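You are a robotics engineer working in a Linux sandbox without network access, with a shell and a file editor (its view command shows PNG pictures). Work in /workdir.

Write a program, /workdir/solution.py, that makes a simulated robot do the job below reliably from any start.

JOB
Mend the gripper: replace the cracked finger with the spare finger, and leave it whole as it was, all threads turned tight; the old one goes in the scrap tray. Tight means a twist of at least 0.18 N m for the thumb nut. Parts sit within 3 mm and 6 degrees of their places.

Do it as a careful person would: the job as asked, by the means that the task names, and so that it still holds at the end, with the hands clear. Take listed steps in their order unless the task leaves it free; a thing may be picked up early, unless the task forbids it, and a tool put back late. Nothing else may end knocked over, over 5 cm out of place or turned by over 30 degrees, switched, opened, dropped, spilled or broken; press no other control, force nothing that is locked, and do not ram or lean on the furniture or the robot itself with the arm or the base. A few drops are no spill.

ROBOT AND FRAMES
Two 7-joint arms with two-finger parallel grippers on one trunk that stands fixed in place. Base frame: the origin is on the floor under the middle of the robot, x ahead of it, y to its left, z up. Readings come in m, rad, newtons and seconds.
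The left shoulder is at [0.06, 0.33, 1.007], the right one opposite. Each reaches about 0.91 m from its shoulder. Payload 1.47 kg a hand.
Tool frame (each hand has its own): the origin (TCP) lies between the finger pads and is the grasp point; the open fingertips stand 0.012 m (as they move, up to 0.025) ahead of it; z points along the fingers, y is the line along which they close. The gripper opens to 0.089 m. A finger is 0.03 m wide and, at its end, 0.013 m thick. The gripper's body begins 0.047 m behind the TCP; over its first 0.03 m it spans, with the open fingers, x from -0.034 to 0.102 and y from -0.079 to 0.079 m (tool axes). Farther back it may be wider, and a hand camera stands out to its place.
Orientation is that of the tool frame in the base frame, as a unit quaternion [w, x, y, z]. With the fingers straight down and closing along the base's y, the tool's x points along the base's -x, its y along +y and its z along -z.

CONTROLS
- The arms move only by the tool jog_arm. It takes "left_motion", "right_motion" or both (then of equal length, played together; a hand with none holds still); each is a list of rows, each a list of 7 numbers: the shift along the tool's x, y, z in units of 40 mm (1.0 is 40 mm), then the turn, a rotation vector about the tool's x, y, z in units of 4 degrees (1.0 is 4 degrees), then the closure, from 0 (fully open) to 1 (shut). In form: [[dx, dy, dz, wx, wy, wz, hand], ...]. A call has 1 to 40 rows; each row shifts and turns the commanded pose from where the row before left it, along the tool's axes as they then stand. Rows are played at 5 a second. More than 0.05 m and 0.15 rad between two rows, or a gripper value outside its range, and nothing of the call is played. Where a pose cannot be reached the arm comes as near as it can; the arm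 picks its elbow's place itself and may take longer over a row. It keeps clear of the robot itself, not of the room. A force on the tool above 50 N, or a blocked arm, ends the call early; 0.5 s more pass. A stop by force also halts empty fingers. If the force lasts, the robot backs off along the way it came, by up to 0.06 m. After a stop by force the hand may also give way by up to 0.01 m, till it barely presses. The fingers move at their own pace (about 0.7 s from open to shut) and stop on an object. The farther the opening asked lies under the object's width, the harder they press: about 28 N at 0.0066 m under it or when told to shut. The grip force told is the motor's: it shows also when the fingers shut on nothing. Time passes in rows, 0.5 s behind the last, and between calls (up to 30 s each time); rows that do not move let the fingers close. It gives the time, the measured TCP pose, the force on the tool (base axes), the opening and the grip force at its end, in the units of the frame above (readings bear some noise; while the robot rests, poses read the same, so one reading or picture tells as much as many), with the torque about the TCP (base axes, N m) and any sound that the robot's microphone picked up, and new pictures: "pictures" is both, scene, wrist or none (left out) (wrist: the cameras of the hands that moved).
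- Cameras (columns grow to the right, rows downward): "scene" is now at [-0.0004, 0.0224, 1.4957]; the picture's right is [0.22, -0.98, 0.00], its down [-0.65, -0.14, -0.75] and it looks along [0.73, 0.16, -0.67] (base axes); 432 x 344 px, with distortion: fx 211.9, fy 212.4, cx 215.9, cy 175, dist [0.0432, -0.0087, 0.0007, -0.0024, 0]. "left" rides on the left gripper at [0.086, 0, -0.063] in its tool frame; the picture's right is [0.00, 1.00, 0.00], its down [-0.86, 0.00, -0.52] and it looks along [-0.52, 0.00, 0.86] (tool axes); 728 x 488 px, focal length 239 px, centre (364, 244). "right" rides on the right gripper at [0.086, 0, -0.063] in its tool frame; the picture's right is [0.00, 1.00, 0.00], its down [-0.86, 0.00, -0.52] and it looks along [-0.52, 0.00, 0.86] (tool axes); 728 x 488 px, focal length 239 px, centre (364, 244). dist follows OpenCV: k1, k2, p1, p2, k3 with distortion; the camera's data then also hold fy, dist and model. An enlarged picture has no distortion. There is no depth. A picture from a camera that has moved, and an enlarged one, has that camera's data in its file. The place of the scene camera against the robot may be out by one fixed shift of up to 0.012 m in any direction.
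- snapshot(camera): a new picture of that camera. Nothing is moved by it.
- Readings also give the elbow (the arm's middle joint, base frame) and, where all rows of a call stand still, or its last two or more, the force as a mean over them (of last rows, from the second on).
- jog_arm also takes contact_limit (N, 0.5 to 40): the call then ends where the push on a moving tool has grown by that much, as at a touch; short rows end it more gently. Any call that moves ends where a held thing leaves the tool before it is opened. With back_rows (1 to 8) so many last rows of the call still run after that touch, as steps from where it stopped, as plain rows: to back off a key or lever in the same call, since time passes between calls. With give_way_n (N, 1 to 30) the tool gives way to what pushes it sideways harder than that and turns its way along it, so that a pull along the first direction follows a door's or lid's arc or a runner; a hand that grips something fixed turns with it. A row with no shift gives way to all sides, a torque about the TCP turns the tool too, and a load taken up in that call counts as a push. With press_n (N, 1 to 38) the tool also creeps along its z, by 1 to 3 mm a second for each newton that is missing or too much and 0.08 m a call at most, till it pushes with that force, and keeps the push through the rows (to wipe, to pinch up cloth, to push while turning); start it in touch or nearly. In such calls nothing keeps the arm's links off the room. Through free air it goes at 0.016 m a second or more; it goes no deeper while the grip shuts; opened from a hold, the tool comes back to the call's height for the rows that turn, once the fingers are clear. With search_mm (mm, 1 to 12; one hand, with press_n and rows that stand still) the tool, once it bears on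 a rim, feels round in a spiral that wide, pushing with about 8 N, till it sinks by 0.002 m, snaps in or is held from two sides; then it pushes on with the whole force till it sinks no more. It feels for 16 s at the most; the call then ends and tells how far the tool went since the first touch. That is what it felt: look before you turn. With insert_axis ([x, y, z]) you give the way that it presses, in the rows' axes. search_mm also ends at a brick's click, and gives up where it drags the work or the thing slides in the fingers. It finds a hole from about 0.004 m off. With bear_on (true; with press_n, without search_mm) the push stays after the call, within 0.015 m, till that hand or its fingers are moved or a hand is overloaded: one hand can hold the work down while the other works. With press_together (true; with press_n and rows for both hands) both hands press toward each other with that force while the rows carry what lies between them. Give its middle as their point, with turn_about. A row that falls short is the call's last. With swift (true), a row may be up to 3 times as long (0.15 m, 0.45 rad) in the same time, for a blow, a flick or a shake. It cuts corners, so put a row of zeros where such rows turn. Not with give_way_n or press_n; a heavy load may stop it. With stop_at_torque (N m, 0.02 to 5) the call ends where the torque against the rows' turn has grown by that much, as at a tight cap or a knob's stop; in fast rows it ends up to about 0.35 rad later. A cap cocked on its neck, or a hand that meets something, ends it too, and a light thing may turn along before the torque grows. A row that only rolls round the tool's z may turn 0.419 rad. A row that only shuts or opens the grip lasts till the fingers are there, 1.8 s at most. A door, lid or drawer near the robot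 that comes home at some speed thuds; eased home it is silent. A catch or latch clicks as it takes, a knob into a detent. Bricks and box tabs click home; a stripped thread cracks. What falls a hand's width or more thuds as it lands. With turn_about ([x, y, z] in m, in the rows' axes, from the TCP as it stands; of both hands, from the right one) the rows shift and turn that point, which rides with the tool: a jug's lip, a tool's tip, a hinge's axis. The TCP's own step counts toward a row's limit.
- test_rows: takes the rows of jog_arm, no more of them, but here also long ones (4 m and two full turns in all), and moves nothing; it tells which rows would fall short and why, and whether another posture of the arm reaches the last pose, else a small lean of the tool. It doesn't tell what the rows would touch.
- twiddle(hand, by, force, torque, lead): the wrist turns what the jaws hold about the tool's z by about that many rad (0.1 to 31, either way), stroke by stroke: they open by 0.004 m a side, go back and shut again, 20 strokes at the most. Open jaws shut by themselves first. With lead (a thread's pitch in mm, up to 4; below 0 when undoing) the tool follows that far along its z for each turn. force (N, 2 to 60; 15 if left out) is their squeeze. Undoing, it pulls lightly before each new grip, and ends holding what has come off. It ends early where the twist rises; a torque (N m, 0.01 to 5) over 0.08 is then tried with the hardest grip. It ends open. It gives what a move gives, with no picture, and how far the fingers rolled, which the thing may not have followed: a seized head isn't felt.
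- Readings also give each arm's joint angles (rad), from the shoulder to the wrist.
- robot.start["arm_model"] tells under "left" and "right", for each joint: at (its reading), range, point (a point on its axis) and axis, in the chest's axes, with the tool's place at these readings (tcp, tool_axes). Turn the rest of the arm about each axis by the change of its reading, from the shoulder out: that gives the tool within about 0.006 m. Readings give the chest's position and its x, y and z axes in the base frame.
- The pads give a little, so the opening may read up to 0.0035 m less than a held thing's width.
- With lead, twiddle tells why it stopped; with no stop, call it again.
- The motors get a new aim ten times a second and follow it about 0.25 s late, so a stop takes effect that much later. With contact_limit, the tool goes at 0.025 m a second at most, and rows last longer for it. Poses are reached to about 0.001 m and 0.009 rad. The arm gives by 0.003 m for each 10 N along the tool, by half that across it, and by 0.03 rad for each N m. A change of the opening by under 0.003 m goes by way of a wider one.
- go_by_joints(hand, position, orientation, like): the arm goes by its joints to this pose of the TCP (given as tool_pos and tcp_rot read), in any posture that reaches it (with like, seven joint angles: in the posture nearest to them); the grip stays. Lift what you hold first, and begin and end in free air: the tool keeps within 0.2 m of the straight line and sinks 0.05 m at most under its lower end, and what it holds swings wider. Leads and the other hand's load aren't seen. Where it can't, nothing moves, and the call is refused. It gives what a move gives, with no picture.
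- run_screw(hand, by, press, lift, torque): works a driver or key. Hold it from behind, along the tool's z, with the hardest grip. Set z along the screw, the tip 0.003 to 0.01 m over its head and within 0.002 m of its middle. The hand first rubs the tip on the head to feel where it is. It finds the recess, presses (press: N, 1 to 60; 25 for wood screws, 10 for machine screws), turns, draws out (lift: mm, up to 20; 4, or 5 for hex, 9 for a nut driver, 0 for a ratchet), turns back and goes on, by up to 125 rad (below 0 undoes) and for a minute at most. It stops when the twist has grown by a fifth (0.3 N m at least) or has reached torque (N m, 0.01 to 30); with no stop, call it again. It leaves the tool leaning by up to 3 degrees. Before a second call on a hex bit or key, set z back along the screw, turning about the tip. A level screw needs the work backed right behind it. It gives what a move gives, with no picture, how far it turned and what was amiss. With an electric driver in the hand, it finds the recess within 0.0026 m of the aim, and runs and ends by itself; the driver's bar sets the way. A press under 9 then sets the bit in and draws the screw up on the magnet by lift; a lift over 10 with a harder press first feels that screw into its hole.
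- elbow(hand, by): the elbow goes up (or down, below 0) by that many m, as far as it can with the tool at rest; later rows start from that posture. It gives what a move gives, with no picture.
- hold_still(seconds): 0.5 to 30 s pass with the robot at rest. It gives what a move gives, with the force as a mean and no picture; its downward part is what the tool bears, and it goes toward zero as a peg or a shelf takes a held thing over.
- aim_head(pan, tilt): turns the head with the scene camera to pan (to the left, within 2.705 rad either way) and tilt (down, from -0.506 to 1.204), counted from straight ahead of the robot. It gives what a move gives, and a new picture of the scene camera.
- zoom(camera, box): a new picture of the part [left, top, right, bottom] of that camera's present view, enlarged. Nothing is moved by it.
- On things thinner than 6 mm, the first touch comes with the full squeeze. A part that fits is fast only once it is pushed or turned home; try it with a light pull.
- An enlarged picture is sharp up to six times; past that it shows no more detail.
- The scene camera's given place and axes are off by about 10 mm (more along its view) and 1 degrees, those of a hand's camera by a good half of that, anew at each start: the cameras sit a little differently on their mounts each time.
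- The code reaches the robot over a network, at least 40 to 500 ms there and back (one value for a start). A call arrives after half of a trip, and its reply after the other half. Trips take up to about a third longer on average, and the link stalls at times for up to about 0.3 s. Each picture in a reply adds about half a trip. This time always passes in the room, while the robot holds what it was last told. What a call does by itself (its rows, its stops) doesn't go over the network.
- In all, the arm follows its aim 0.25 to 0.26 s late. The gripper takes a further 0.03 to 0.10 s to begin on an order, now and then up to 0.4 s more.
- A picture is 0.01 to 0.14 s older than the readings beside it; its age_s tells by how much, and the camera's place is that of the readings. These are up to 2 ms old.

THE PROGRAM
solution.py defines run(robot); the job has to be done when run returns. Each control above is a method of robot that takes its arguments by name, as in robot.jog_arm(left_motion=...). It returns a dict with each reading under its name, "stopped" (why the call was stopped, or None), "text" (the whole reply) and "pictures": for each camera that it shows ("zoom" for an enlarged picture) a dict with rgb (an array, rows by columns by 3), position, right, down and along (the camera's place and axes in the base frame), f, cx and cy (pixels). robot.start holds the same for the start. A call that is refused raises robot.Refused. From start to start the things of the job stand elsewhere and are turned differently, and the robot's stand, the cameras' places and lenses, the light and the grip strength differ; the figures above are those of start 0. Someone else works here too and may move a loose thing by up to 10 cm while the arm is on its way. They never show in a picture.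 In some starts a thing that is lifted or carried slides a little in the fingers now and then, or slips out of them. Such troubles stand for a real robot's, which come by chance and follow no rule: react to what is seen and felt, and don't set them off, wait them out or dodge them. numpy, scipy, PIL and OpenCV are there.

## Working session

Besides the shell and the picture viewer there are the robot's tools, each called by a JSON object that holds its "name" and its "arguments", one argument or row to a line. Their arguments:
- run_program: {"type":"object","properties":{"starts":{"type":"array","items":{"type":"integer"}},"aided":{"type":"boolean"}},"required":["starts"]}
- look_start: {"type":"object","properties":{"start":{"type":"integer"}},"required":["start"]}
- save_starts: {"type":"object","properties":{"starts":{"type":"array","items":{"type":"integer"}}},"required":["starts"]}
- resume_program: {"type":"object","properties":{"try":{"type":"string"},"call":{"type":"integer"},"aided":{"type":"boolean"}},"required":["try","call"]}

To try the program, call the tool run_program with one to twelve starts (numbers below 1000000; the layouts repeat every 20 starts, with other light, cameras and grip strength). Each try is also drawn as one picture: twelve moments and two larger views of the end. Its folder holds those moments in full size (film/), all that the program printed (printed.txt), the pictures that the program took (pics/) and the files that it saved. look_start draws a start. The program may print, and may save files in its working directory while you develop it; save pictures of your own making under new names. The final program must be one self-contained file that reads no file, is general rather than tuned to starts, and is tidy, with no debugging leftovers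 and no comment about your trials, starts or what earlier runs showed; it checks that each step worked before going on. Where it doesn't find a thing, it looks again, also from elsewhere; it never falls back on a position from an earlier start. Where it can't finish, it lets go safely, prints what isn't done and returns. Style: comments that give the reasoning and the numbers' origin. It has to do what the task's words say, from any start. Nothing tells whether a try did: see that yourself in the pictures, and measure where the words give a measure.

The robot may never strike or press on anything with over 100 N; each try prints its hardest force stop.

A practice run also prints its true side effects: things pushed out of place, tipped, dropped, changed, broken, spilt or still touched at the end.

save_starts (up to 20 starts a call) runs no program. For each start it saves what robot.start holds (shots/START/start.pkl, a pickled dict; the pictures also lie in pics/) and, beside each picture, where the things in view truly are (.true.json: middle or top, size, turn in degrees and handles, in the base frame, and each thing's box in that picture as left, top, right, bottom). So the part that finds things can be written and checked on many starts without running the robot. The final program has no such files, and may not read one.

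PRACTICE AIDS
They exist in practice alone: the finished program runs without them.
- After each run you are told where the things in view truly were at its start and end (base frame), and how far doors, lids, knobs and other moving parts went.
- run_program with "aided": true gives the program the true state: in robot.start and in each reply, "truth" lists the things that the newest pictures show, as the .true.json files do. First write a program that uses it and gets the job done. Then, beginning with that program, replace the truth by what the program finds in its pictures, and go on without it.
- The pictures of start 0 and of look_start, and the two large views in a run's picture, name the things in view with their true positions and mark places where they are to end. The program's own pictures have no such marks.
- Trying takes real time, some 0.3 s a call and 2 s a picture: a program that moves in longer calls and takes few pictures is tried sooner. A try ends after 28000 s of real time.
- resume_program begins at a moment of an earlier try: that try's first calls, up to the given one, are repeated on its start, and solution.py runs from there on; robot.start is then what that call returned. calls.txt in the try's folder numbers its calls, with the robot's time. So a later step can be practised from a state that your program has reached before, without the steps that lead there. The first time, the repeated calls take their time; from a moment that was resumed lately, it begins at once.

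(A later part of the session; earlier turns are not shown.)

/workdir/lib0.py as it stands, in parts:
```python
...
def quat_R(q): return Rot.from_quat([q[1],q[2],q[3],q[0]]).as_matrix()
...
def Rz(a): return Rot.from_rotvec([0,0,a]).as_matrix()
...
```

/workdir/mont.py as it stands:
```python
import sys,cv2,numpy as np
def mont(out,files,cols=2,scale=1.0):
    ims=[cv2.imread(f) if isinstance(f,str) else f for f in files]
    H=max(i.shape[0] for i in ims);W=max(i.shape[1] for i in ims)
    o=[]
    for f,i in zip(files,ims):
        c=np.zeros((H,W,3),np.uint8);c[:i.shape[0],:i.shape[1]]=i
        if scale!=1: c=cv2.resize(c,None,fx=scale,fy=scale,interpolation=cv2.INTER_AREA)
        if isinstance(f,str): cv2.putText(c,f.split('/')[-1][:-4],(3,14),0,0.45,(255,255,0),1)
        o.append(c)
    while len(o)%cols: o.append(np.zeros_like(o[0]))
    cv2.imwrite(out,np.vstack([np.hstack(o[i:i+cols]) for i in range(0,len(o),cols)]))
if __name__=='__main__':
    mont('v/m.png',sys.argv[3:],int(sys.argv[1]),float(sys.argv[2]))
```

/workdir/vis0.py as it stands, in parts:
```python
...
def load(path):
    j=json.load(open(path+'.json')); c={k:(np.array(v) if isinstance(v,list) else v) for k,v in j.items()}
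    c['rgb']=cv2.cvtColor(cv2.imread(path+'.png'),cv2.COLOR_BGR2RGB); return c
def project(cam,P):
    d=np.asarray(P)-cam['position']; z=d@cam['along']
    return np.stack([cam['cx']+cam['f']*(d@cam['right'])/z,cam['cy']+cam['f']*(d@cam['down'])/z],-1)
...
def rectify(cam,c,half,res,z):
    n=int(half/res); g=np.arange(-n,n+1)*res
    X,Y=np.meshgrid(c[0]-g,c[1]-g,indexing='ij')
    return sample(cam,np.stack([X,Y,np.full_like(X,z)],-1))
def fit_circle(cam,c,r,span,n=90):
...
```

{"name": "run_program", "arguments": {
  "starts": [1,5,6,13,16,15],
  "aided": true
}}

```text
start 1: the program ran to its end; ended at 54 s after 58 calls; force stops 0; side effects: none; picture: runs/010_start1/film.png
truly, at the start (base frame, m): orange finger middle [0.621, 0.136, 0.794], turned -90.0 degrees; clamp collar middle [0.657, 0.136, 0.804], turned -90.0 degrees; spare finger middle [0.68, -0.135, 0.746], turned 57.0 degrees; clamp collar middle [0.657, 0.064, 0.804], turned -90.0 degrees; thumb nut middle [0.657, 0.136, 0.817], turned -90.0 degrees; thumb nut middle [0.657, 0.064, 0.817], turned -90.0 degrees; cracked finger middle [0.621, 0.064, 0.794], turned -90.0 degrees; scrap tray top [0.66, 0.34, 0.744], turned 90.0 degrees; scrap tray middle [0.66, 0.34, 0.754], turned -90.0 degrees
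truly, at the end (base frame, m): orange finger middle [0.621, 0.136, 0.794], turned -90.0 degrees; clamp collar middle [0.657, 0.136, 0.804], turned -90.0 degrees; spare finger middle [0.68, -0.135, 0.746], turned 57.0 degrees; clamp collar middle [0.657, 0.064, 0.804], turned -90.0 degrees; thumb nut middle [0.657, 0.136, 0.817], turned -90.0 degrees; thumb nut middle [0.657, 0.064, 0.817], turned -90.0 degrees; cracked finger middle [0.621, 0.064, 0.794], turned -90.0 degrees; scrap tray top [0.66, 0.34, 0.744], turned 90.0 degrees; scrap tray middle [0.66, 0.34, 0.754], turned -90.0 degrees; leaflet middle [0.96, 0.186, 0.873], turned -78.0 degrees
[0.6334 0.1033 0.8963] 8.1 [0.6355, 0.1045, 0.8946] [0.001, 0.0, 1.0, 0.001] F [0.6, 0.3, -0.5] T [-0.02, 0.02, -0.02] w 0.0888 0.0 
[0.6528 0.1252 0.8977] 11.1 [0.6551, 0.1262, 0.8975] [-0.162, -0.106, 0.971, -0.139] F [-0.5, 0.4, 0.2] T [0.01, -0.03, 0.0] w 0.0888 0.1 
[0.6088 0.0857 0.8853] 14.2 [0.6105, 0.0867, 0.8854] [0.147, -0.17, 0.974, 0.024] F [0.6, -0.8, -0.1] T [0.02, -0.03, 0.0] w 0.0888 0.0 
[0.6579 0.0757 0.8974] 17.9 [0.6467, 0.0793, 0.8954] [-0.043, -0.227, 0.969, 0.084] F [0.5, -1.1, 0.5] T [0.03, -0.01, 0.01] w 0.0888 0.0 
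[0.6294 0.0899 0.8926] 21.2 [0.6203, 0.0945, 0.8857] [0.073, -0.316, 0.943, -0.074] F [0.1, -0.4, -0.3] T [-0.02, -0.01, -0.01] w 0.0888 0.0 
[0.6631 0.1045 0.8972] 24.2 [0.6527, 0.106, 0.8951] [-0.105, -0.386, 0.911, -0.1] F [0.7, 0.3, 0.1] T [-0.03, -0.05, 0.0] w 0.0888 0.1 
[0.6113 0.068  0.885 ] 27.3 [0.6021, 0.0749, 0.8759] [0.239, -0.45, 0.857, -0.074] F [0.5, -0.5, 0.0] T [0.01, 0.0, 0.02] w 0.0888 0.0 
[0.6517 0.0939 0.9018] 30.1 [0.6409, 0.096, 0.898] [-0.016, -0.544, 0.835, -0.082] F [0.6, 0.3, -0.7] T [-0.01, -0.01, -0.02] w 0.0888 0.1 
[0.6623 0.064  0.8917] 32.7 [0.6525, 0.0675, 0.8892] [-0.033, -0.62, 0.782, 0.055] F [-0.1, 0.0, 0.1] T [0.0, -0.03, 0.01] w 0.0888 0.0 
[0.6469 0.1065 0.8989] 36.0 [0.6382, 0.1115, 0.893] [-0.053, -0.672, 0.71, -0.203] F [-1.1, 0.4, -0.6] T [0.05, 0.0, -0.01] w 0.0888 0.0 
[0.6734 0.0472 0.885 ] 39.0 [0.6613, 0.0556, 0.8851] [-0.122, 0.743, -0.657, -0.043] F [0.8, 0.3, 0.4] T [0.03, 0.02, 0.0] w 0.0888 0.1 
[0.6494 0.0839 0.8978] 42.0 [0.6381, 0.0938, 0.8919] [-0.072, 0.787, -0.579, 0.202] F [0.1, 0.0, 0.3] T [0.01, 0.02, 0.02] w 0.0888 0.0 
[0.6671 0.0716 0.8957] 44.4 [0.6549, 0.0795, 0.8945] [-0.015, 0.845, -0.531, 0.071] F [-0.4, -0.5, -0.5] T [0.01, 0.0, 0.05] w 0.0888 0.1 
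[0.6708 0.112  0.8932] 47.5 [0.6621, 0.1193, 0.8891] [0.179, 0.845, -0.475, 0.166] F [0.1, -0.4, 0.6] T [0.02, -0.02, -0.01] w 0.0888 0.1 
[0.6881 0.0578 0.885 ] 50.7 [0.6745, 0.0702, 0.8877] [-0.071, 0.919, -0.387, -0.026] F [0.4, 0.3, 0.1] T [0.0, -0.03, 0.02] w 0.0888 0.0 
[0.6677 0.0939 0.8958] 53.6 [0.6555, 0.1091, 0.8906] [0.062, 0.938, -0.299, 0.162] F [-0.5, -0.4, -0.4] T [0.02, 0.02, 0.01] w 0.0888 0.1

start 5: the program ran to its end; ended at 42 s after 58 calls; force stops 0; side effects: none; picture: runs/010_start5/film.png
truly, at the start (base frame, m): orange finger middle [0.413, 0.464, 0.794], turned -45.0 degrees; clamp collar middle [0.439, 0.49, 0.804], turned -45.0 degrees; spare finger middle [0.643, 0.377, 0.746], turned -144.0 degrees; clamp collar middle [0.49, 0.439, 0.804], turned -45.0 degrees; thumb nut middle [0.439, 0.49, 0.817], turned -45.0 degrees; thumb nut middle [0.49, 0.439, 0.817], turned -45.0 degrees; cracked finger middle [0.464, 0.413, 0.794], turned -45.0 degrees; scrap tray top [0.379, 0.396, 0.744], turned -134.0 degrees; scrap tray middle [0.379, 0.396, 0.754], turned 46.0 degrees; leaflet middle [0.667, 0.721, 0.873], turned -53.0 degrees
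truly, at the end (base frame, m): orange finger middle [0.413, 0.464, 0.794], turned -45.0 degrees; clamp collar middle [0.439, 0.49, 0.804], turned -45.0 degrees; spare finger middle [0.643, 0.377, 0.746], turned -144.0 degrees; clamp collar middle [0.49, 0.439, 0.804], turned -45.0 degrees; thumb nut middle [0.439, 0.49, 0.817], turned -45.0 degrees; thumb nut middle [0.49, 0.439, 0.817], turned -45.0 degrees; cracked finger middle [0.464, 0.413, 0.794], turned -45.0 degrees; scrap tray top [0.379, 0.396, 0.744], turned -134.0 degrees; scrap tray middle [0.379, 0.396, 0.754], turned 46.0 degrees; leaflet middle [0.667, 0.721, 0.873], turned -53.0 degrees
[0.4482 0.4501 0.8963] 7.2 [0.4495, 0.4494, 0.8956] [0.0, -0.383, 0.924, -0.001] F [0.1, -0.9, -0.6] T [-0.02, -0.04, -0.05] w 0.0885 0.0 
[0.4448 0.4841 0.8977] 10.4 [0.4431, 0.4839, 0.8964] [-0.097, -0.47, 0.857, -0.187] F [-0.1, -0.2, -0.3] T [-0.03, 0.04, -0.03] w 0.0885 0.0 
[0.4415 0.4225 0.8853] 13.5 [0.4411, 0.4328, 0.8863] [0.09, -0.521, 0.848, 0.035] F [0.0, 1.0, 0.6] T [0.03, -0.03, 0.01] w 0.0885 0.0 
[0.4827 0.4471 0.8974] 16.1 [0.468, 0.4504, 0.8927] [-0.089, -0.56, 0.823, 0.02] F [-0.3, 0.0, -0.6] T [0.02, -0.02, -0.02] w 0.0885 0.1 
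[0.4508 0.4397 0.8926] 18.1 [0.4656, 0.4504, 0.8927] [-0.086, -0.56, 0.824, 0.015] F [0.2, 0.0, -0.7] T [-0.02, 0.0, -0.03] w 0.0885 0.1 
[0.4664 0.4703 0.8972] 20.5 [0.465, 0.4523, 0.8926] [-0.094, -0.562, 0.822, 0.012] F [-0.1, -0.1, 0.3] T [-0.01, 0.01, 0.01] w 0.0885 0.0 
[0.4532 0.4115 0.885 ] 22.5 [0.4629, 0.4505, 0.8935] [-0.081, -0.564, 0.822, 0.015] F [0.4, 0.7, 0.0] T [0.01, 0.02, 0.03] w 0.0885 0.0 
[0.4684 0.4587 0.9018] 24.6 [0.4629, 0.4505, 0.8935] [-0.081, -0.564, 0.822, 0.015] F [-0.1, -0.1, -0.6] T [-0.02, -0.05, 0.03] w 0.0885 0.0 
[0.4851 0.4482 0.8917] 26.6 [0.4626, 0.451, 0.8934] [-0.085, -0.564, 0.821, 0.019] F [0.3, -0.4, 0.0] T [0.03, -0.01, 0.04] w 0.0885 0.1 
[0.4529 0.4634 0.8989] 28.9 [0.4604, 0.4536, 0.8905] [-0.091, -0.572, 0.815, -0.003] F [0.8, 0.8, -0.2] T [-0.01, 0.03, -0.05] w 0.0885 0.1 
[0.5128 0.4315 0.885 ] 30.9 [0.4603, 0.4533, 0.8906] [-0.086, -0.573, 0.815, 0.001] F [-1.1, -0.1, 0.2] T [0.01, 0.0, 0.0] w 0.0885 0.0 
[0.4747 0.4428 0.8978] 33.0 [0.459, 0.4575, 0.8905] [-0.096, -0.579, 0.81, -0.021] F [0.6, -0.6, 0.1] T [0.0, -0.03, 0.0] w 0.0885 0.0 
[0.4865 0.4511 0.8957] 35.0 [0.4587, 0.4578, 0.8901] [-0.095, -0.578, 0.81, -0.017] F [-0.1, 0.9, -0.5] T [0.0, -0.02, -0.01] w 0.0885 0.0 
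[0.4624 0.481  0.8932] 37.4 [0.4586, 0.4587, 0.8902] [-0.104, -0.581, 0.807, -0.018] F [-0.4, -0.3, -0.7] T [-0.01, -0.01, -0.01] w 0.0885 0.0 
[0.5136 0.4557 0.885 ] 39.4 [0.4586, 0.4578, 0.8895] [-0.104, -0.581, 0.807, -0.018] F [0.3, -0.5, -0.8] T [-0.03, 0.01, -0.01] w 0.0885 0.1 
[0.4765 0.4675 0.8958] 41.4 [0.4586, 0.4605, 0.8873] [-0.126, -0.584, 0.802, -0.021] F [-0.3, -1.1, -0.3] T [-0.05, 0.0, 0.03] w 0.0885 0.0

start 6: the program ran to its end; ended at 56 s after 58 calls; force stops 0; side effects: none; picture: runs/010_start6/film.png
truly, at the start (base frame, m): orange finger middle [0.449, 0.429, 0.794], turned -45.0 degrees; clamp collar middle [0.474, 0.455, 0.804], turned -45.0 degrees; spare finger middle [0.574, 0.222, 0.746], turned 162.0 degrees; clamp collar middle [0.525, 0.404, 0.804], turned -45.0 degrees; thumb nut middle [0.474, 0.455, 0.817], turned -45.0 degrees; thumb nut middle [0.525, 0.404, 0.817], turned -45.0 degrees; cracked finger middle [0.5, 0.378, 0.794], turned -45.0 degrees; scrap tray top [0.429, 0.36, 0.744], turned 26.0 degrees; scrap tray middle [0.429, 0.36, 0.754], turned -154.0 degrees
truly, at the end (base frame, m): orange finger middle [0.449, 0.429, 0.794], turned -45.0 degrees; clamp collar middle [0.474, 0.455, 0.804], turned -45.0 degrees; spare finger middle [0.574, 0.222, 0.746], turned 162.0 degrees; clamp collar middle [0.525, 0.404, 0.804], turned -45.0 degrees; thumb nut middle [0.474, 0.455, 0.817], turned -45.0 degrees; thumb nut middle [0.525, 0.404, 0.817], turned -45.0 degrees; cracked finger middle [0.5, 0.378, 0.794], turned -45.0 degrees; scrap tray top [0.429, 0.36, 0.744], turned 26.0 degrees; scrap tray middle [0.429, 0.36, 0.754], turned -154.0 degrees; leaflet middle [0.67, 0.68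, 0.873], turned -56.0 degrees
[0.4832 0.4151 0.8963] 8.6 [0.482, 0.4176, 0.8977] [0.0, -0.382, 0.924, 0.002] F [-0.6, -0.1, 0.2] T [-0.01, 0.01, 0.02] w 0.0889 0.0 
[0.4798 0.4491 0.8977] 12.8 [0.4805, 0.4495, 0.8965] [-0.095, -0.472, 0.857, -0.187] F [-0.1, 0.6, 0.2] T [-0.03, -0.01, 0.02] w 0.0889 0.0 
[0.4765 0.3875 0.8853] 16.1 [0.4774, 0.4153, 0.891] [0.027, -0.511, 0.858, -0.039] F [0.2, -0.1, 0.0] T [0.04, 0.0, -0.01] w 0.0889 0.0 
[0.5177 0.4121 0.8974] 18.7 [0.4827, 0.4174, 0.8896] [-0.007, -0.515, 0.856, -0.038] F [1.1, 0.1, -1.7] T [0.0, 0.03, 0.02] w 0.0889 0.2 
[0.4858 0.4047 0.8926] 21.4 [0.4829, 0.4175, 0.8893] [-0.007, -0.515, 0.856, -0.038] F [0.3, 0.2, 0.6] T [0.0, -0.01, 0.01] w 0.0889 0.1 
[0.5014 0.4353 0.8972] 24.9 [0.4825, 0.4179, 0.8892] [-0.007, -0.515, 0.856, -0.042] F [0.0, 0.4, 0.4] T [0.0, -0.02, 0.04] w 0.0889 0.1 
[0.4882 0.3765 0.885 ] 27.6 [0.4801, 0.4181, 0.8886] [0.002, -0.514, 0.857, -0.039] F [0.2, 0.4, -0.3] T [0.0, 0.01, -0.01] w 0.0889 0.0 
[0.5034 0.4237 0.9018] 30.3 [0.4805, 0.4165, 0.8862] [-0.002, -0.515, 0.856, -0.038] F [-0.9, -0.2, -0.2] T [-0.01, 0.04, 0.0] w 0.0889 0.1 
[0.5201 0.4132 0.8917] 33.0 [0.4805, 0.4165, 0.8862] [-0.003, -0.515, 0.856, -0.038] F [0.2, 1.5, -0.5] T [0.01, -0.04, 0.0] w 0.0889 0.1 
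[0.4879 0.4284 0.8989] 37.4 [0.4788, 0.4544, 0.8879] [-0.065, -0.554, 0.779, -0.286] F [0.5, 0.6, -0.7] T [0.03, -0.04, -0.03] w 0.0889 0.1 
[0.5478 0.3965 0.885 ] 40.3 [0.4776, 0.4413, 0.8866] [-0.027, -0.577, 0.777, -0.25] F [-0.7, -0.3, -0.5] T [-0.01, -0.02, -0.02] w 0.0889 0.1 
[0.5097 0.4078 0.8978] 43.6 [0.4785, 0.4673, 0.8747] [-0.121, -0.59, 0.694, -0.395] F [0.1, 0.4, 0.6] T [-0.02, 0.0, -0.01] w 0.0889 0.1 
[0.5215 0.4161 0.8957] 46.4 [0.4786, 0.467, 0.8752] [-0.121, -0.59, 0.696, -0.392] F [-0.5, 0.1, -0.8] T [0.0, 0.01, 0.01] w 0.0889 0.0 
[0.4974 0.446  0.8932] 50.0 [0.4813, 0.4662, 0.8741] [-0.129, -0.584, 0.697, -0.395] F [0.5, 0.8, 0.1] T [-0.02, 0.04, 0.03] w 0.0889 0.0 
[0.5486 0.4207 0.885 ] 52.8 [0.4812, 0.4644, 0.8739] [-0.128, -0.585, 0.699, -0.391] F [-0.4, 0.5, -0.1] T [0.0, 0.01, -0.03] w 0.0889 0.0 
[0.5115 0.4325 0.8958] 55.5 [0.4804, 0.4661, 0.8716] [-0.147, -0.579, 0.695, -0.401] F [-0.6, -0.2, -0.6] T [0.01, 0.01, 0.01] w 0.0889 0.1

start 13: the program ran to its end; ended at 65 s after 58 calls; force stops 0; side effects: none; picture: runs/010_start13/film.png
truly, at the start (base frame, m): orange finger middle [0.621, -0.064, 0.794], turned -90.0 degrees; clamp collar middle [0.657, -0.064, 0.804], turned -90.0 degrees; spare finger middle [0.552, -0.017, 0.746], turned 14.0 degrees; clamp collar middle [0.657, -0.136, 0.804], turned -90.0 degrees; thumb nut middle [0.657, -0.064, 0.817], turned -90.0 degrees; thumb nut middle [0.657, -0.136, 0.817], turned -90.0 degrees; cracked finger middle [0.621, -0.136, 0.794], turned -90.0 degrees; scrap tray top [0.66, 0.14, 0.744], turned 90.0 degrees
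truly, at the end (base frame, m): orange finger middle [0.621, -0.064, 0.794], turned -90.0 degrees; clamp collar middle [0.657, -0.064, 0.804], turned -90.0 degrees; spare finger middle [0.552, -0.017, 0.746], turned 14.0 degrees; clamp collar middle [0.657, -0.136, 0.804], turned -90.0 degrees; thumb nut middle [0.657, -0.064, 0.817], turned -90.0 degrees; thumb nut middle [0.657, -0.136, 0.817], turned -90.0 degrees; cracked finger middle [0.621, -0.136, 0.794], turned -90.0 degrees; scrap tray top [0.66, 0.14, 0.744], turned 90.0 degrees; scrap tray middle [0.66, 0.14, 0.754], turned -90.0 degrees; leaflet middle [0.962, 0.006, 0.873], turned -77.0 degrees
[ 0.6334 -0.0967  0.8963] 7.7 [0.6337, -0.1007, 0.8951] [-0.001, 0.0, 1.0, 0.001] F [0.5, 0.1, 0.9] T [-0.04, 0.0, 0.0] w 0.0885 0.0 
[ 0.6601 -0.0765  0.8977] 11.5 [0.6506, -0.0874, 0.8963] [-0.116, 0.04, 0.99, -0.07] F [-0.2, 0.2, -0.1] T [0.01, 0.01, 0.01] w 0.0885 0.1 
[ 0.6088 -0.081   0.8853] 15.5 [0.6017, -0.0914, 0.8767] [0.208, 0.154, 0.966, 0.027] F [0.8, 0.8, -0.1] T [-0.02, 0.0, 0.01] w 0.0885 0.1 
[ 0.637  -0.112   0.8974] 18.9 [0.6292, -0.1215, 0.8914] [0.015, 0.229, 0.954, 0.191] F [0.0, -0.2, -0.3] T [-0.04, -0.01, -0.01] w 0.0885 0.1 
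[ 0.6402 -0.0781  0.8926] 22.0 [0.6314, -0.0886, 0.8891] [0.033, 0.318, 0.947, 0.013] F [-0.1, 0.1, -0.3] T [0.01, 0.01, 0.0] w 0.0885 0.1 
[ 0.6631 -0.1042  0.8972] 25.9 [0.6561, -0.1151, 0.895] [-0.113, 0.381, 0.908, 0.134] F [0.2, -0.6, 0.8] T [0.01, -0.01, 0.01] w 0.0885 0.0 
[ 0.6476 -0.0488  0.885 ] 29.4 [0.6373, -0.0566, 0.8839] [0.11, 0.498, 0.853, -0.113] F [0.1, 1.2, 0.6] T [-0.01, 0.01, 0.01] w 0.0885 0.0 
[ 0.6517 -0.0836  0.9018] 32.7 [0.6415, -0.0926, 0.8987] [-0.027, 0.542, 0.832, 0.111] F [-0.1, 0.3, -0.2] T [0.0, 0.01, 0.03] w 0.0885 0.1 
[ 0.6209 -0.0868  0.8917] 35.8 [0.6122, -0.0978, 0.8861] [0.105, 0.611, 0.766, 0.169] F [-0.4, 0.2, 0.0] T [-0.02, 0.02, 0.01] w 0.0885 0.1 
[ 0.6639 -0.1046  0.8989] 40.5 [0.6534, -0.1121, 0.8964] [-0.138, 0.656, 0.725, 0.159] F [0.2, 0.4, -0.2] T [0.0, 0.01, 0.01] w 0.0885 0.0 
[ 0.6734 -0.0561  0.885 ] 44.0 [0.6632, -0.0637, 0.8879] [0.115, 0.747, 0.654, -0.036] F [0.3, -0.2, -0.3] T [-0.01, -0.02, -0.02] w 0.0885 0.0 
[ 0.6891 -0.0926  0.8978] 48.0 [0.6793, -0.1011, 0.9001] [-0.134, 0.78, 0.608, 0.063] F [0.0, -0.2, -0.4] T [-0.01, -0.01, 0.0] w 0.0885 0.0 
[ 0.6671 -0.0848  0.8957] 51.2 [0.6576, -0.0953, 0.8944] [0.0, 0.848, 0.524, 0.078] F [-0.2, -1.0, 1.3] T [-0.01, -0.02, -0.03] w 0.0885 0.1 
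[ 0.6381 -0.0953  0.8932] 55.7 [0.632, -0.104, 0.8874] [0.024, 0.866, 0.409, 0.286] F [0.1, -0.5, 0.3] T [-0.01, 0.01, 0.0] w 0.0885 0.0 
[ 0.6992 -0.0781  0.885 ] 60.3 [0.688, -0.0861, 0.8898] [-0.002, 0.928, 0.367, -0.065] F [-0.3, 0.4, -0.1] T [-0.01, 0.01, 0.01] w 0.0885 0.1 
[ 0.6677 -0.0937  0.8958] 64.4 [0.6568, -0.1033, 0.893] [-0.043, 0.943, 0.288, 0.163] F [1.0, 0.2, -0.3] T [-0.02, 0.01, 0.0] w 0.0885 0.1

start 16: the program ran to its end; ended at 47 s after 58 calls; force stops 0; side effects: none; picture: runs/010_start16/film.png
truly, at the start (base frame, m): orange finger middle [0.464, -0.413, 0.794], turned -135.0 degrees; clamp collar middle [0.49, -0.439, 0.804], turned -135.0 degrees; spare finger middle [0.425, -0.362, 0.746], turned 147.0 degrees; clamp collar middle [0.439, -0.49, 0.804], turned -135.0 degrees; thumb nut middle [0.49, -0.439, 0.817], turned -135.0 degrees; thumb nut middle [0.439, -0.49, 0.817], turned -135.0 degrees; cracked finger middle [0.413, -0.464, 0.794], turned -135.0 degrees; scrap tray top [0.636, -0.297, 0.744], turned 45.0 degrees; leaflet middle [0.689, -0.651, 0.873], turned -128.0 degrees
truly, at the end (base frame, m): orange finger middle [0.464, -0.413, 0.794], turned -135.0 degrees; clamp collar middle [0.49, -0.439, 0.804], turned -135.0 degrees; spare finger middle [0.425, -0.362, 0.746], turned 147.0 degrees; clamp collar middle [0.439, -0.49, 0.804], turned -135.0 degrees; thumb nut middle [0.49, -0.439, 0.817], turned -135.0 degrees; thumb nut middle [0.439, -0.49, 0.817], turned -135.0 degrees; cracked finger middle [0.413, -0.464, 0.794], turned -135.0 degrees; scrap tray top [0.636, -0.297, 0.744], turned 45.0 degrees; leaflet middle [0.689, -0.651, 0.873], turned -128.0 degrees; scrap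 tray middle [0.636, -0.297, 0.754], turned -135.0 degrees
[ 0.4482 -0.4435  0.8963] 7.7 [0.4482, -0.4423, 0.8928] [0.001, 0.384, 0.924, 0.001] F [0.9, 0.6, 0.5] T [0.02, 0.02, -0.02] w 0.0888 0.1 
[ 0.4792 -0.4527  0.8977] 11.0 [0.478, -0.4533, 0.8977] [-0.209, 0.433, 0.877, -0.027] F [0.2, 0.3, -0.2] T [0.01, -0.02, 0.02] w 0.0888 0.1 
[ 0.4415 -0.4178  0.8853] 14.0 [0.4495, -0.4242, 0.8896] [0.052, 0.513, 0.854, -0.067] F [0.1, -0.7, -0.1] T [-0.02, -0.03, -0.03] w 0.0888 0.1 
[ 0.4421 -0.4579  0.8974] 17.1 [0.4538, -0.4685, 0.8957] [-0.064, 0.599, 0.785, 0.144] F [0.3, -0.7, 0.3] T [0.0, 0.02, 0.04] w 0.0888 0.1 
[ 0.4677 -0.4395  0.8926] 19.3 [0.4535, -0.4672, 0.8957] [-0.062, 0.6, 0.785, 0.143] F [1.1, -0.5, -0.6] T [-0.01, -0.01, -0.02] w 0.0888 0.1 
[ 0.4664 -0.47    0.8972] 22.7 [0.4533, -0.4833, 0.89] [-0.122, 0.613, 0.75, 0.217] F [0.4, -0.3, -0.2] T [0.04, 0.0, -0.02] w 0.0888 0.0 
[ 0.4939 -0.4242  0.885 ] 24.9 [0.4532, -0.4824, 0.8906] [-0.122, 0.613, 0.75, 0.215] F [0.1, -0.8, 0.1] T [0.0, -0.02, 0.0] w 0.0888 0.1 
[ 0.4684 -0.4484  0.9018] 27.9 [0.4377, -0.5159, 0.8744] [-0.231, 0.601, 0.634, 0.428] F [0.5, -0.6, 0.3] T [-0.01, 0.0, -0.02] w 0.0888 0.0 
[ 0.4505 -0.4395  0.8917] 30.1 [0.4339, -0.5119, 0.8724] [-0.212, 0.619, 0.622, 0.43] F [0.6, -0.6, 0.6] T [-0.01, 0.02, 0.02] w 0.0888 0.1 
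[ 0.465  -0.4735  0.8989] 32.8 [0.4349, -0.5113, 0.8718] [-0.218, 0.618, 0.622, 0.429] F [0.0, -0.4, -0.8] T [0.0, -0.01, 0.02] w 0.0888 0.1 
[ 0.5128 -0.4404  0.885 ] 35.3 [0.4343, -0.5098, 0.8734] [-0.217, 0.619, 0.624, 0.424] F [0.8, 0.1, -0.4] T [0.0, 0.02, 0.02] w 0.0888 0.1 
[ 0.493  -0.4755  0.8978] 37.5 [0.4369, -0.5107, 0.8695] [-0.246, 0.604, 0.624, 0.43] F [0.1, -0.1, 0.4] T [-0.01, -0.01, -0.03] w 0.0888 0.1 
[ 0.4865 -0.4643  0.8957] 39.7 [0.4368, -0.5107, 0.8694] [-0.243, 0.608, 0.621, 0.431] F [0.1, 0.0, -0.1] T [0.02, 0.0, -0.01] w 0.0888 0.0 
[ 0.458  -0.449   0.8932] 42.4 [0.4362, -0.5107, 0.8674] [-0.248, 0.607, 0.618, 0.434] F [-1.1, -0.2, 0.1] T [0.01, -0.02, 0.02] w 0.0888 0.1 
[ 0.5124 -0.4802  0.885 ] 44.6 [0.436, -0.5088, 0.8695] [-0.248, 0.608, 0.623, 0.425] F [0.5, 0.0, -0.5] T [-0.01, 0.03, -0.02] w 0.0888 0.0 
[ 0.4765 -0.4673  0.8958] 46.9 [0.4346, -0.5088, 0.8634] [-0.264, 0.601, 0.611, 0.443] F [0.0, -0.5, -0.4] T [0.02, -0.02, -0.01] w 0.0888 0.1

start 15: the program ran to its end; ended at 56 s after 58 calls; force stops 0; side effects: none; picture: runs/010_start15/film.png
truly, at the start (base frame, m): orange finger middle [0.62, 0.136, 0.794], turned -90.0 degrees; clamp collar middle [0.657, 0.136, 0.804], turned -90.0 degrees; spare finger middle [0.621, -0.16, 0.746], turned 76.0 degrees; clamp collar middle [0.657, 0.064, 0.804], turned -90.0 degrees; thumb nut middle [0.657, 0.136, 0.817], turned -90.0 degrees; thumb nut middle [0.657, 0.064, 0.817], turned -90.0 degrees; cracked finger middle [0.62, 0.064, 0.794], turned -90.0 degrees; scrap tray top [0.538, 0.062, 0.744], turned 1.0 degrees; scrap tray middle [0.538, 0.062, 0.754], turned -179.0 degrees
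truly, at the end (base frame, m): orange finger middle [0.62, 0.136, 0.794], turned -90.0 degrees; clamp collar middle [0.657, 0.136, 0.804], turned -90.0 degrees; spare finger middle [0.621, -0.16, 0.746], turned 76.0 degrees; clamp collar middle [0.657, 0.064, 0.804], turned -90.0 degrees; thumb nut middle [0.657, 0.136, 0.817], turned -90.0 degrees; thumb nut middle [0.657, 0.064, 0.817], turned -90.0 degrees; cracked finger middle [0.62, 0.064, 0.794], turned -90.0 degrees; scrap tray top [0.538, 0.062, 0.744], turned 1.0 degrees; scrap tray middle [0.538, 0.062, 0.754], turned -179.0 degrees; leaflet middle [1.04, 0.011, 0.873], turned -83.0 degrees
[0.6334 0.1033 0.8963] 6.7 [0.6346, 0.1024, 0.8956] [0.0, -0.001, 1.0, 0.0] F [0.1, -0.3, -0.4] T [0.02, 0.0, 0.03] w 0.0887 0.1 
[0.6528 0.1252 0.8977] 10.1 [0.6525, 0.1235, 0.8964] [-0.161, -0.106, 0.972, -0.135] F [-0.2, -0.5, 0.2] T [0.01, 0.02, 0.01] w 0.0887 0.1 
[0.6088 0.0857 0.8853] 13.5 [0.6103, 0.0855, 0.8868] [0.148, -0.17, 0.974, 0.023] F [0.3, -0.1, 0.4] T [-0.01, 0.01, 0.02] w 0.0887 0.0 
[0.6579 0.0757 0.8974] 17.3 [0.6462, 0.0787, 0.8942] [-0.043, -0.228, 0.969, 0.083] F [0.1, -0.7, -0.6] T [0.04, -0.01, 0.0] w 0.0887 0.0 
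[0.6294 0.0899 0.8926] 20.8 [0.62, 0.0932, 0.885] [0.072, -0.315, 0.943, -0.076] F [-0.4, -0.1, -0.4] T [0.02, -0.01, 0.02] w 0.0887 0.0 
[0.6631 0.1045 0.8972] 24.1 [0.6512, 0.1068, 0.8941] [-0.105, -0.384, 0.912, -0.099] F [0.2, 0.2, -0.9] T [0.01, 0.0, 0.0] w 0.0887 0.0 
[0.6113 0.068  0.885 ] 27.3 [0.6019, 0.0737, 0.8755] [0.24, -0.448, 0.858, -0.075] F [0.6, -0.1, -0.4] T [0.01, 0.02, -0.01] w 0.0887 0.0 
[0.6517 0.0939 0.9018] 30.5 [0.64, 0.0963, 0.8966] [-0.015, -0.545, 0.835, -0.08] F [-0.4, 0.2, 0.5] T [0.01, -0.01, 0.02] w 0.0887 0.0 
[0.6623 0.064  0.8917] 33.3 [0.6501, 0.0643, 0.8876] [-0.032, -0.622, 0.781, 0.054] F [0.7, -0.1, 0.9] T [-0.01, -0.02, 0.02] w 0.0887 0.1 
[0.6469 0.1065 0.8989] 36.7 [0.6362, 0.1097, 0.8926] [-0.053, -0.671, 0.712, -0.202] F [-0.2, 0.3, 0.0] T [-0.03, -0.01, 0.02] w 0.0887 0.1 
[0.6734 0.0472 0.885 ] 39.9 [0.6601, 0.0524, 0.8856] [-0.12, 0.742, -0.658, -0.04] F [-0.9, 0.7, 0.4] T [-0.01, -0.02, 0.0] w 0.0887 0.0 
[0.6494 0.0839 0.8978] 42.9 [0.6355, 0.0913, 0.8926] [-0.068, 0.785, -0.581, 0.203] F [0.3, -0.2, -0.2] T [0.0, 0.0, -0.02] w 0.0887 0.0 
[0.6671 0.0716 0.8957] 45.6 [0.6546, 0.0772, 0.893] [-0.007, 0.843, -0.533, 0.074] F [0.5, 0.3, -0.1] T [-0.01, -0.03, 0.02] w 0.0887 0.1 
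[0.6708 0.112  0.8932] 49.0 [0.6621, 0.118, 0.8878] [0.183, 0.843, -0.476, 0.17] F [0.7, 0.6, 0.3] T [0.03, 0.0, -0.01] w 0.0887 0.0 
[0.6881 0.0578 0.885 ] 52.4 [0.6745, 0.0689, 0.8849] [-0.069, 0.919, -0.389, -0.022] F [-0.3, 0.4, 0.7] T [-0.01, -0.02, 0.02] w 0.0887 0.0 
[0.6677 0.0939 0.8958] 55.4 [0.6539, 0.1076, 0.889] [0.065, 0.937, -0.302, 0.162] F [-0.2, 0.3, 0.5] T [0.0, 0.0, 0.0] w 0.0887 0.0
```

```bash
cd /workdir; python3 -c "
import pickle,numpy as np
for s in [0,3,5,6,13,16,17]:
    d=pickle.load(open(f'shots/{s}/start.pkl','rb'))
    print(s,d['left_joint angles'],d['left_elbow'],d['right_joint angles'],d['right_elbow'], 'arm_model' in d)
for s in [5,16]:
    L=pickle.load(open(f'runs/010_start{s}/log.pkl','rb'))
    for e in L['log'][:5]: print(s,e['r'][L['side']+'_joint angles'],e['r'][L['side']+'_elbow'], [l for l in e['r']['text'].split('\n') if 'allow' in l or 'short' in l])
import cv2
L=pickle.load(open(f'runs/010_start1/log.pkl','rb'));M=pickle.load(open(f'runs/010_start13/log.pkl','rb'))
from mont import mont
mont('v/m.png',[x[...,::-1].copy() for x in (L['log'][0]['fing']['rgb'],M['log'][8]['fing']['rgb'],L['log'][0]['pic']['rgb'],M['log'][12]['pic']['rgb'])],2,1.0)
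"

```

```text
0 [1.121, -0.635, -0.855, 2.244, -0.475, 1.372, -2.665] [0.0351, 0.4787, 1.2643] [0.74, -0.232, -0.07, 1.916, -0.016, 1.456, -2.468] [0.0501, -0.3446, 1.304] False
3 [0.908, -0.335, -0.25, 2.028, -0.082, 1.438, -2.459] [0.0406, 0.3772, 1.2994] [1.363, -0.628, -0.761, 2.072, -0.417, 1.555, -2.429] [0.0651, -0.4773, 1.2667] False
5 [-0.777, -0.312, 0.326, 2.135, 0.103, 1.306, 2.649] [0.0412, 0.2887, 1.3009] [0.742, 0.028, 0.082, 1.665, -0.002, 1.449, -2.318] [0.102, -0.2886, 1.295] False
6 [-0.974, -0.723, 0.305, 2.288, 0.201, 1.553, 2.396] [-0.0128, 0.1899, 1.2578] [0.606, 0.208, 0.136, 1.473, -0.028, 1.464, -2.4] [0.148, -0.26, 1.2821] False
13 [0.876, -0.283, -0.206, 1.946, -0.058, 1.473, -2.457] [0.0482, 0.3628, 1.305] [1.073, -0.539, -0.41, 2.093, -0.206, 1.55, -2.421] [0.024, -0.4362, 1.2831] False
16 [0.723, 0.014, 0.086, 1.611, -0.002, 1.517, -2.334] [0.0996, 0.2887, 1.3003] [-0.935, -0.417, 0.271, 2.087, 0.108, 1.457, 2.442] [0.0302, -0.2634, 1.2945] False
17 [1.075, -0.44, -0.578, 2.025, -0.236, 1.494, -2.581] [0.0461, 0.4178, 1.2891] [1.948, -0.651, -1.506, 1.747, -0.654, 1.47, -2.606] [0.1729, -0.4738, 1.2429] False
5 [-1.847, -0.857, 1.354, 2.313, 0.895, 1.246, 2.944] [0.1688, 0.1388, 1.2085] []
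5 [-2.346, -0.607, 1.59, 2.122, 0.887, 1.494, 2.993] [0.2154, 0.2489, 1.2458] []
5 [-2.011, -2.016, 1.073, 2.44, 1.567, 2.039, 3.061] [0.2184, 0.1002, 0.9032] []
5 [-2.519, -2.016, 0.864, 1.997, 1.58, 2.489, 3.061] [0.3099, 0.1991, 0.9119] []
5 [-2.513, -2.018, 0.867, 2.016, 1.581, 2.487, 3.054] [0.3075, 0.1989, 0.912] []
16 [-1.827, -0.887, 1.349, 2.323, 0.922, 1.258, 2.948] [0.1656, -0.1303, 1.2031] []
16 [-2.36, -1.131, 1.546, 1.752, 0.873, 1.857, 3.063] [0.2845, -0.1764, 1.1346] []
16 [-2.056, -2.014, 1.044, 2.332, 1.503, 2.084, 3.061] [0.2276, -0.1076, 0.905] []
16 [-2.388, -1.587, 1.173, 2.168, 1.487, 2.201, 3.06] [0.3084, -0.1628, 1.0244] []
16 [-2.433, -1.693, 1.119, 2.169, 1.552, 2.304, 3.056] [0.3146, -0.1747, 0.9926] []
```

View /workdir/v/m.png

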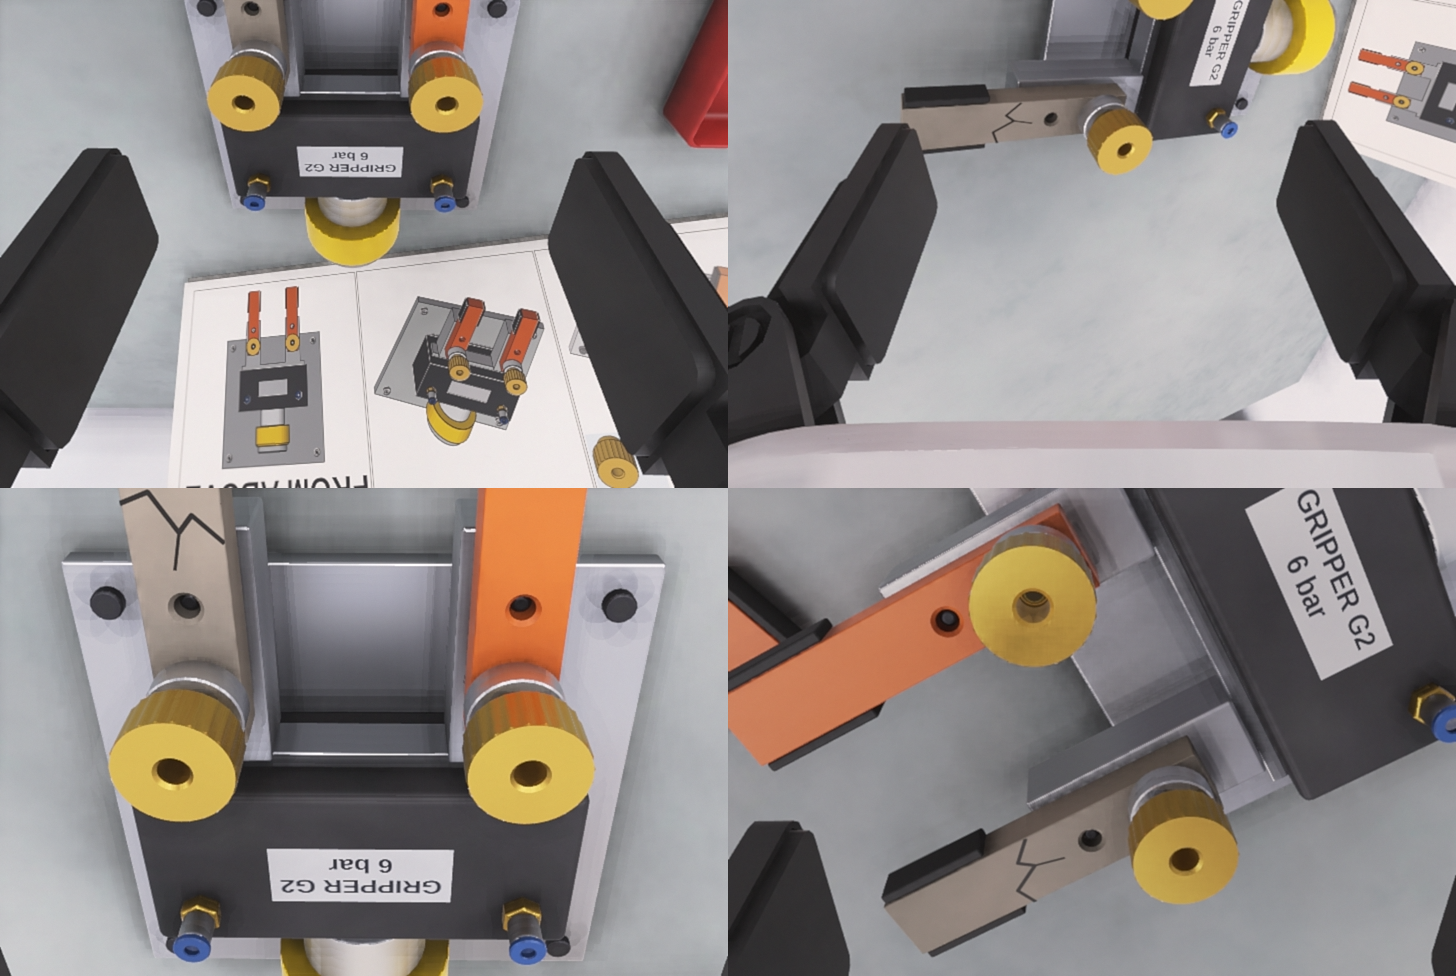

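```bash
cd /workdir; cat > ba.py <<'EOF'
from vis0 import *
from lib0 import *
import pickle
from scipy.optimize import least_squares
CAMP=np.array([0.086,0,-0.063]); s_,c_=0.5176,0.8556
t=np.arctan2(s_,c_)
def camR(t): return np.array([[0,1.,0],[-np.cos(t),0,-np.sin(t)],[-np.sin(t),0,np.cos(t)]]).T
def calibrated(pic,r,side,x):
    R=quat_R(r[side+'_tcp_rot']); C=np.stack([pic['right'],pic['down'],pic['along']],1)
    Rc=C@camR(t).T
    Rm=Rot.from_matrix([R,Rc]).mean().as_matrix()
    p=(np.array(r[side+'_tool_pos'])+pic['position']-Rm@CAMP)/2
    A=Rm@camR(t)@Rot.from_rotvec(x[3:6]).as_matrix()
    c=dict(pic); c['position']=p+Rm@(CAMP+x[:3]); c['right'],c['down'],c['along']=A.T
    return c,p,Rm
if __name__=='__main__':
  out={}
  for s in [1,5,6,13,15,16]:
    L=pickle.load(open(f'runs/010_start{s}/log.pkl','rb')); side=L['side']
    yaw=L['yaw']; C=L['C'].copy()
    if s in(5,6,16): d={5:0.657,6:None,16:0.657}[s]
    U=Rz(yaw); nuts=[C+U@[0,sg*0.036,0.016] for sg in(-1,1)]
    obs=[];angs=[]
    for k,e in enumerate(L['log']):
        cam,p,R=calibrated(e['pic'],e['r'],side,np.zeros(6))
        Cm=np.stack([e['pic'][a] for a in('right','down','along')],1); M=quat_R(e['r'][side+'_tcp_rot']).T@Cm; angs.append(np.arctan2(-M[0,2],M[2,2]))
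        for j,N in enumerate(nuts):
            im=rectify(cam,N,0.03,0.0004,0.826); im=np.nan_to_num(im)
            m=((im[...,0]-im[...,2]>70)&(im[...,1]>0.72*im[...,0])&(im[...,0]>150)).astype(np.float32)
            ker=np.zeros((81,81),np.float32); cv2.circle(ker,(40,40),37,-1,-1);cv2.circle(ker,(40,40),30,1,-1); cv2.circle(ker,(40,40),9,-2,-1)
            sc=cv2.filter2D(m*im[...,0]**2/200**2,-1,ker,borderType=0); i0,j0=np.unravel_index(sc.argmax(),sc.shape)
            c0=N+np.array([75-i0,75-j0,0])*0.0004
            c,r,q=fit_circle(cam,c0,0.0122,0.002)
            if q>0.6 and 0.011<r<0.0135: obs.append((k,j,project(cam,c),r,c))
    def res(x):
        o=[]
        for k,j,uv,r,c in obs:
            e=L['log'][k]; cam,_,_=calibrated(e['pic'],e['r'],side,x); cam['position']=cam['position']+x[9+3*k:12+3*k]
            N=nuts[j]+[x[6],x[7],0]
            o+=list((project(cam,N)-uv)/0.4)
        return np.r_[o,x[9:]/0.00055,x[6:9]/0.0003,x[3:6]/0.02]
    S=least_squares(res,np.zeros(9+48),loss='soft_l1',f_scale=2,x_scale=0.001); x=S.x
    cov=np.linalg.inv(S.jac.T@S.jac)
    rs=[]
    for k,j,uv,r,c in obs:
        e=L['log'][k]; cam,_,_=calibrated(e['pic'],e['r'],side,x); cam['position']=cam['position']+x[9+3*k:12+3*k]
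        rs.append(fit_circle(cam,nuts[j]+[x[6],x[7],0],0.0122,0.001)[1])
    print(s,side,len(obs),'t',(x[:3]*1e3).round(2),'+-',(np.sqrt(np.diag(cov))[:3]*1e3).round(2),'r',np.degrees(x[3:6]).round(2),np.degrees(np.sqrt(np.diag(cov))[3:6]).round(2),'n',(x[6:8]*1e3).round(2),'sd',(x[9:].std()*1e3).round(2),'r',(np.median(rs)*1e3).round(3),round(np.mean(angs),4))
    out[s]=x
  pickle.dump(out,open('ba.pkl','wb'))
EOF
python3 ba.py
```

```text
1 left 1 t [-0.03 -0.56  0.11] +- [nan nan nan] r [ 0.  0. -0.] [1.15 1.15 1.15] n [ 0. -0.] sd 0.0 r 13.485 0.5435
5 left 32 t [-7.73  2.2   0.83] +- [0.54 1.24 0.47] r [-0.69 -0.13  0.07] [0.21 0.38 0.06] n [0.04 0.  ] sd 0.37 r 12.689 0.5432
6 left 32 t [-3.16 -1.3  -4.92] +- [0.57 0.85 0.31] r [0.05 0.52 0.03] [0.17 0.25 0.05] n [ 0.06 -0.07] sd 0.35 r 12.635 0.5437
13 right 32 t [-3.54 -2.37 -1.88] +- [0.27 0.35 0.28] r [-0.27 -0.51  0.54] [0.09 0.1  0.03] n [0.11 0.15] sd 0.35 r 12.641 0.5436
15 left 30 t [-3.25 -2.39  5.16] +- [0.26 0.32 0.3 ] r [0.07 0.24 0.26] [0.1  0.09 0.03] n [ 0.14 -0.07] sd 0.31 r 12.63 0.5433
16 right 30 t [1.72 2.46 7.04] +- [0.57 0.56 0.35] r [ 0.35 -0.01 -0.2 ] [0.17 0.15 0.05] n [-0.1  -0.04] sd 0.35 r 12.626 0.5435/workdir/ba.py:48: RuntimeWarning: invalid value encountered in sqrt
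  print(s,side,len(obs),'t',(x[:3]*1e3).round(2),'+-',(np.sqrt(np.diag(cov))[:3]*1e3).round(2),'r',np.degrees(x[3:6]).round(2),np.degrees(np.sqrt(np.diag(cov))[3:6]).round(2),'n',(x[6:8]*1e3).round(2),'sd',(x[9:].std()*1e3).round(2),'r',(np.median(rs)*1e3).round(3),round(np.mean(angs),4))
```

```bash
cd /workdir; sed -i 's/^t=np.arctan2(s_,c_)/t=0.5435/' ba.py; python3 ba.py 2>/dev/null >/dev/null; cat > sweep.py <<'EOF'
from ba import *
X=pickle.load(open('ba.pkl','rb'))
def cams(s):
    L=pickle.load(open(f'runs/010_start{s}/log.pkl','rb')); x=X[s]; o=[]
    U=Rz(L['yaw']); C=L['C']+[x[6],x[7],0]; C[2]=0.74
    for k,e in enumerate(L['log']):
        for key in ('pic','full','fing'):
            if key not in e: continue
            cam,_,_=calibrated(e[key],e['r'],L['side'],x)
            cam['position']=U.T@(cam['position']+x[9+3*k:12+3*k]-C)
            for a in('right','down','along'): cam[a]=U.T@cam[a]
            cam['key']=key;o.append(cam)
    return o
if __name__=='__main__':
    CS=[c for c in cams(15) if c['key']=='pic']
    for nm,c,h in [('label',(0.04,0),0.012),('fit',(0.05,0.042),0.005),('screw',(-0.025,0.055),0.005),('dowel',(-0.025,0.036),0.005),('crack',(-0.045,-0.036),0.006)]:
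        sc=[]
        zs=np.arange(0.0,0.09,0.0005)
        for z in zs:
            R=np.array([rectify(cam,c,h,0.0003,z).mean(-1).ravel() for cam in CS]); R=R[~np.isnan(R).any(1)]
            if len(R)<3: sc.append(0); continue
            R=(R-R.mean(1,keepdims=True)); R/=np.linalg.norm(R,axis=1,keepdims=True); sc.append((np.linalg.norm(R.mean(0))**2*len(R)-1)/(len(R)-1))
        print(nm,zs[np.argmax(sc)],round(max(sc),2))
    ims=[]
    for z in (0.008,0.060):
        R=np.nanmedian([rectify(cam,(0,0),0.1,0.00025,z) for cam in CS],0); im=np.nan_to_num(R).astype(np.uint8)[...,::-1].copy()
        for k in range(-10,11):
            cv2.line(im,(400-40*k,0),(400-40*k,8),(0,0,255));cv2.line(im,(0,400-40*k),(8,400-40*k),(0,0,255))
            cv2.putText(im,str(k*10),(400-40*k-10,20),0,0.35,(0,0,255));cv2.putText(im,str(k*10),(10,404-40*k),0,0.35,(0,0,255))
        ims.append(im)
    cv2.imwrite('v/m.png',np.hstack(ims))
EOF
python3 sweep.py 2>&1 | grep -v -i warn
```

```text
  R=np.nanmedian([rectify(cam,(0,0),0.1,0.00025,z) for cam in CS],0); im=np.nan_to_num(R).astype(np.uint8)[...,::-1].copy()
label 0.056 0.77
fit 0.0645 0.61
screw 0.0625 0.32
dowel 0.059500000000000004 0.92
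crack 0.0605 0.95
```

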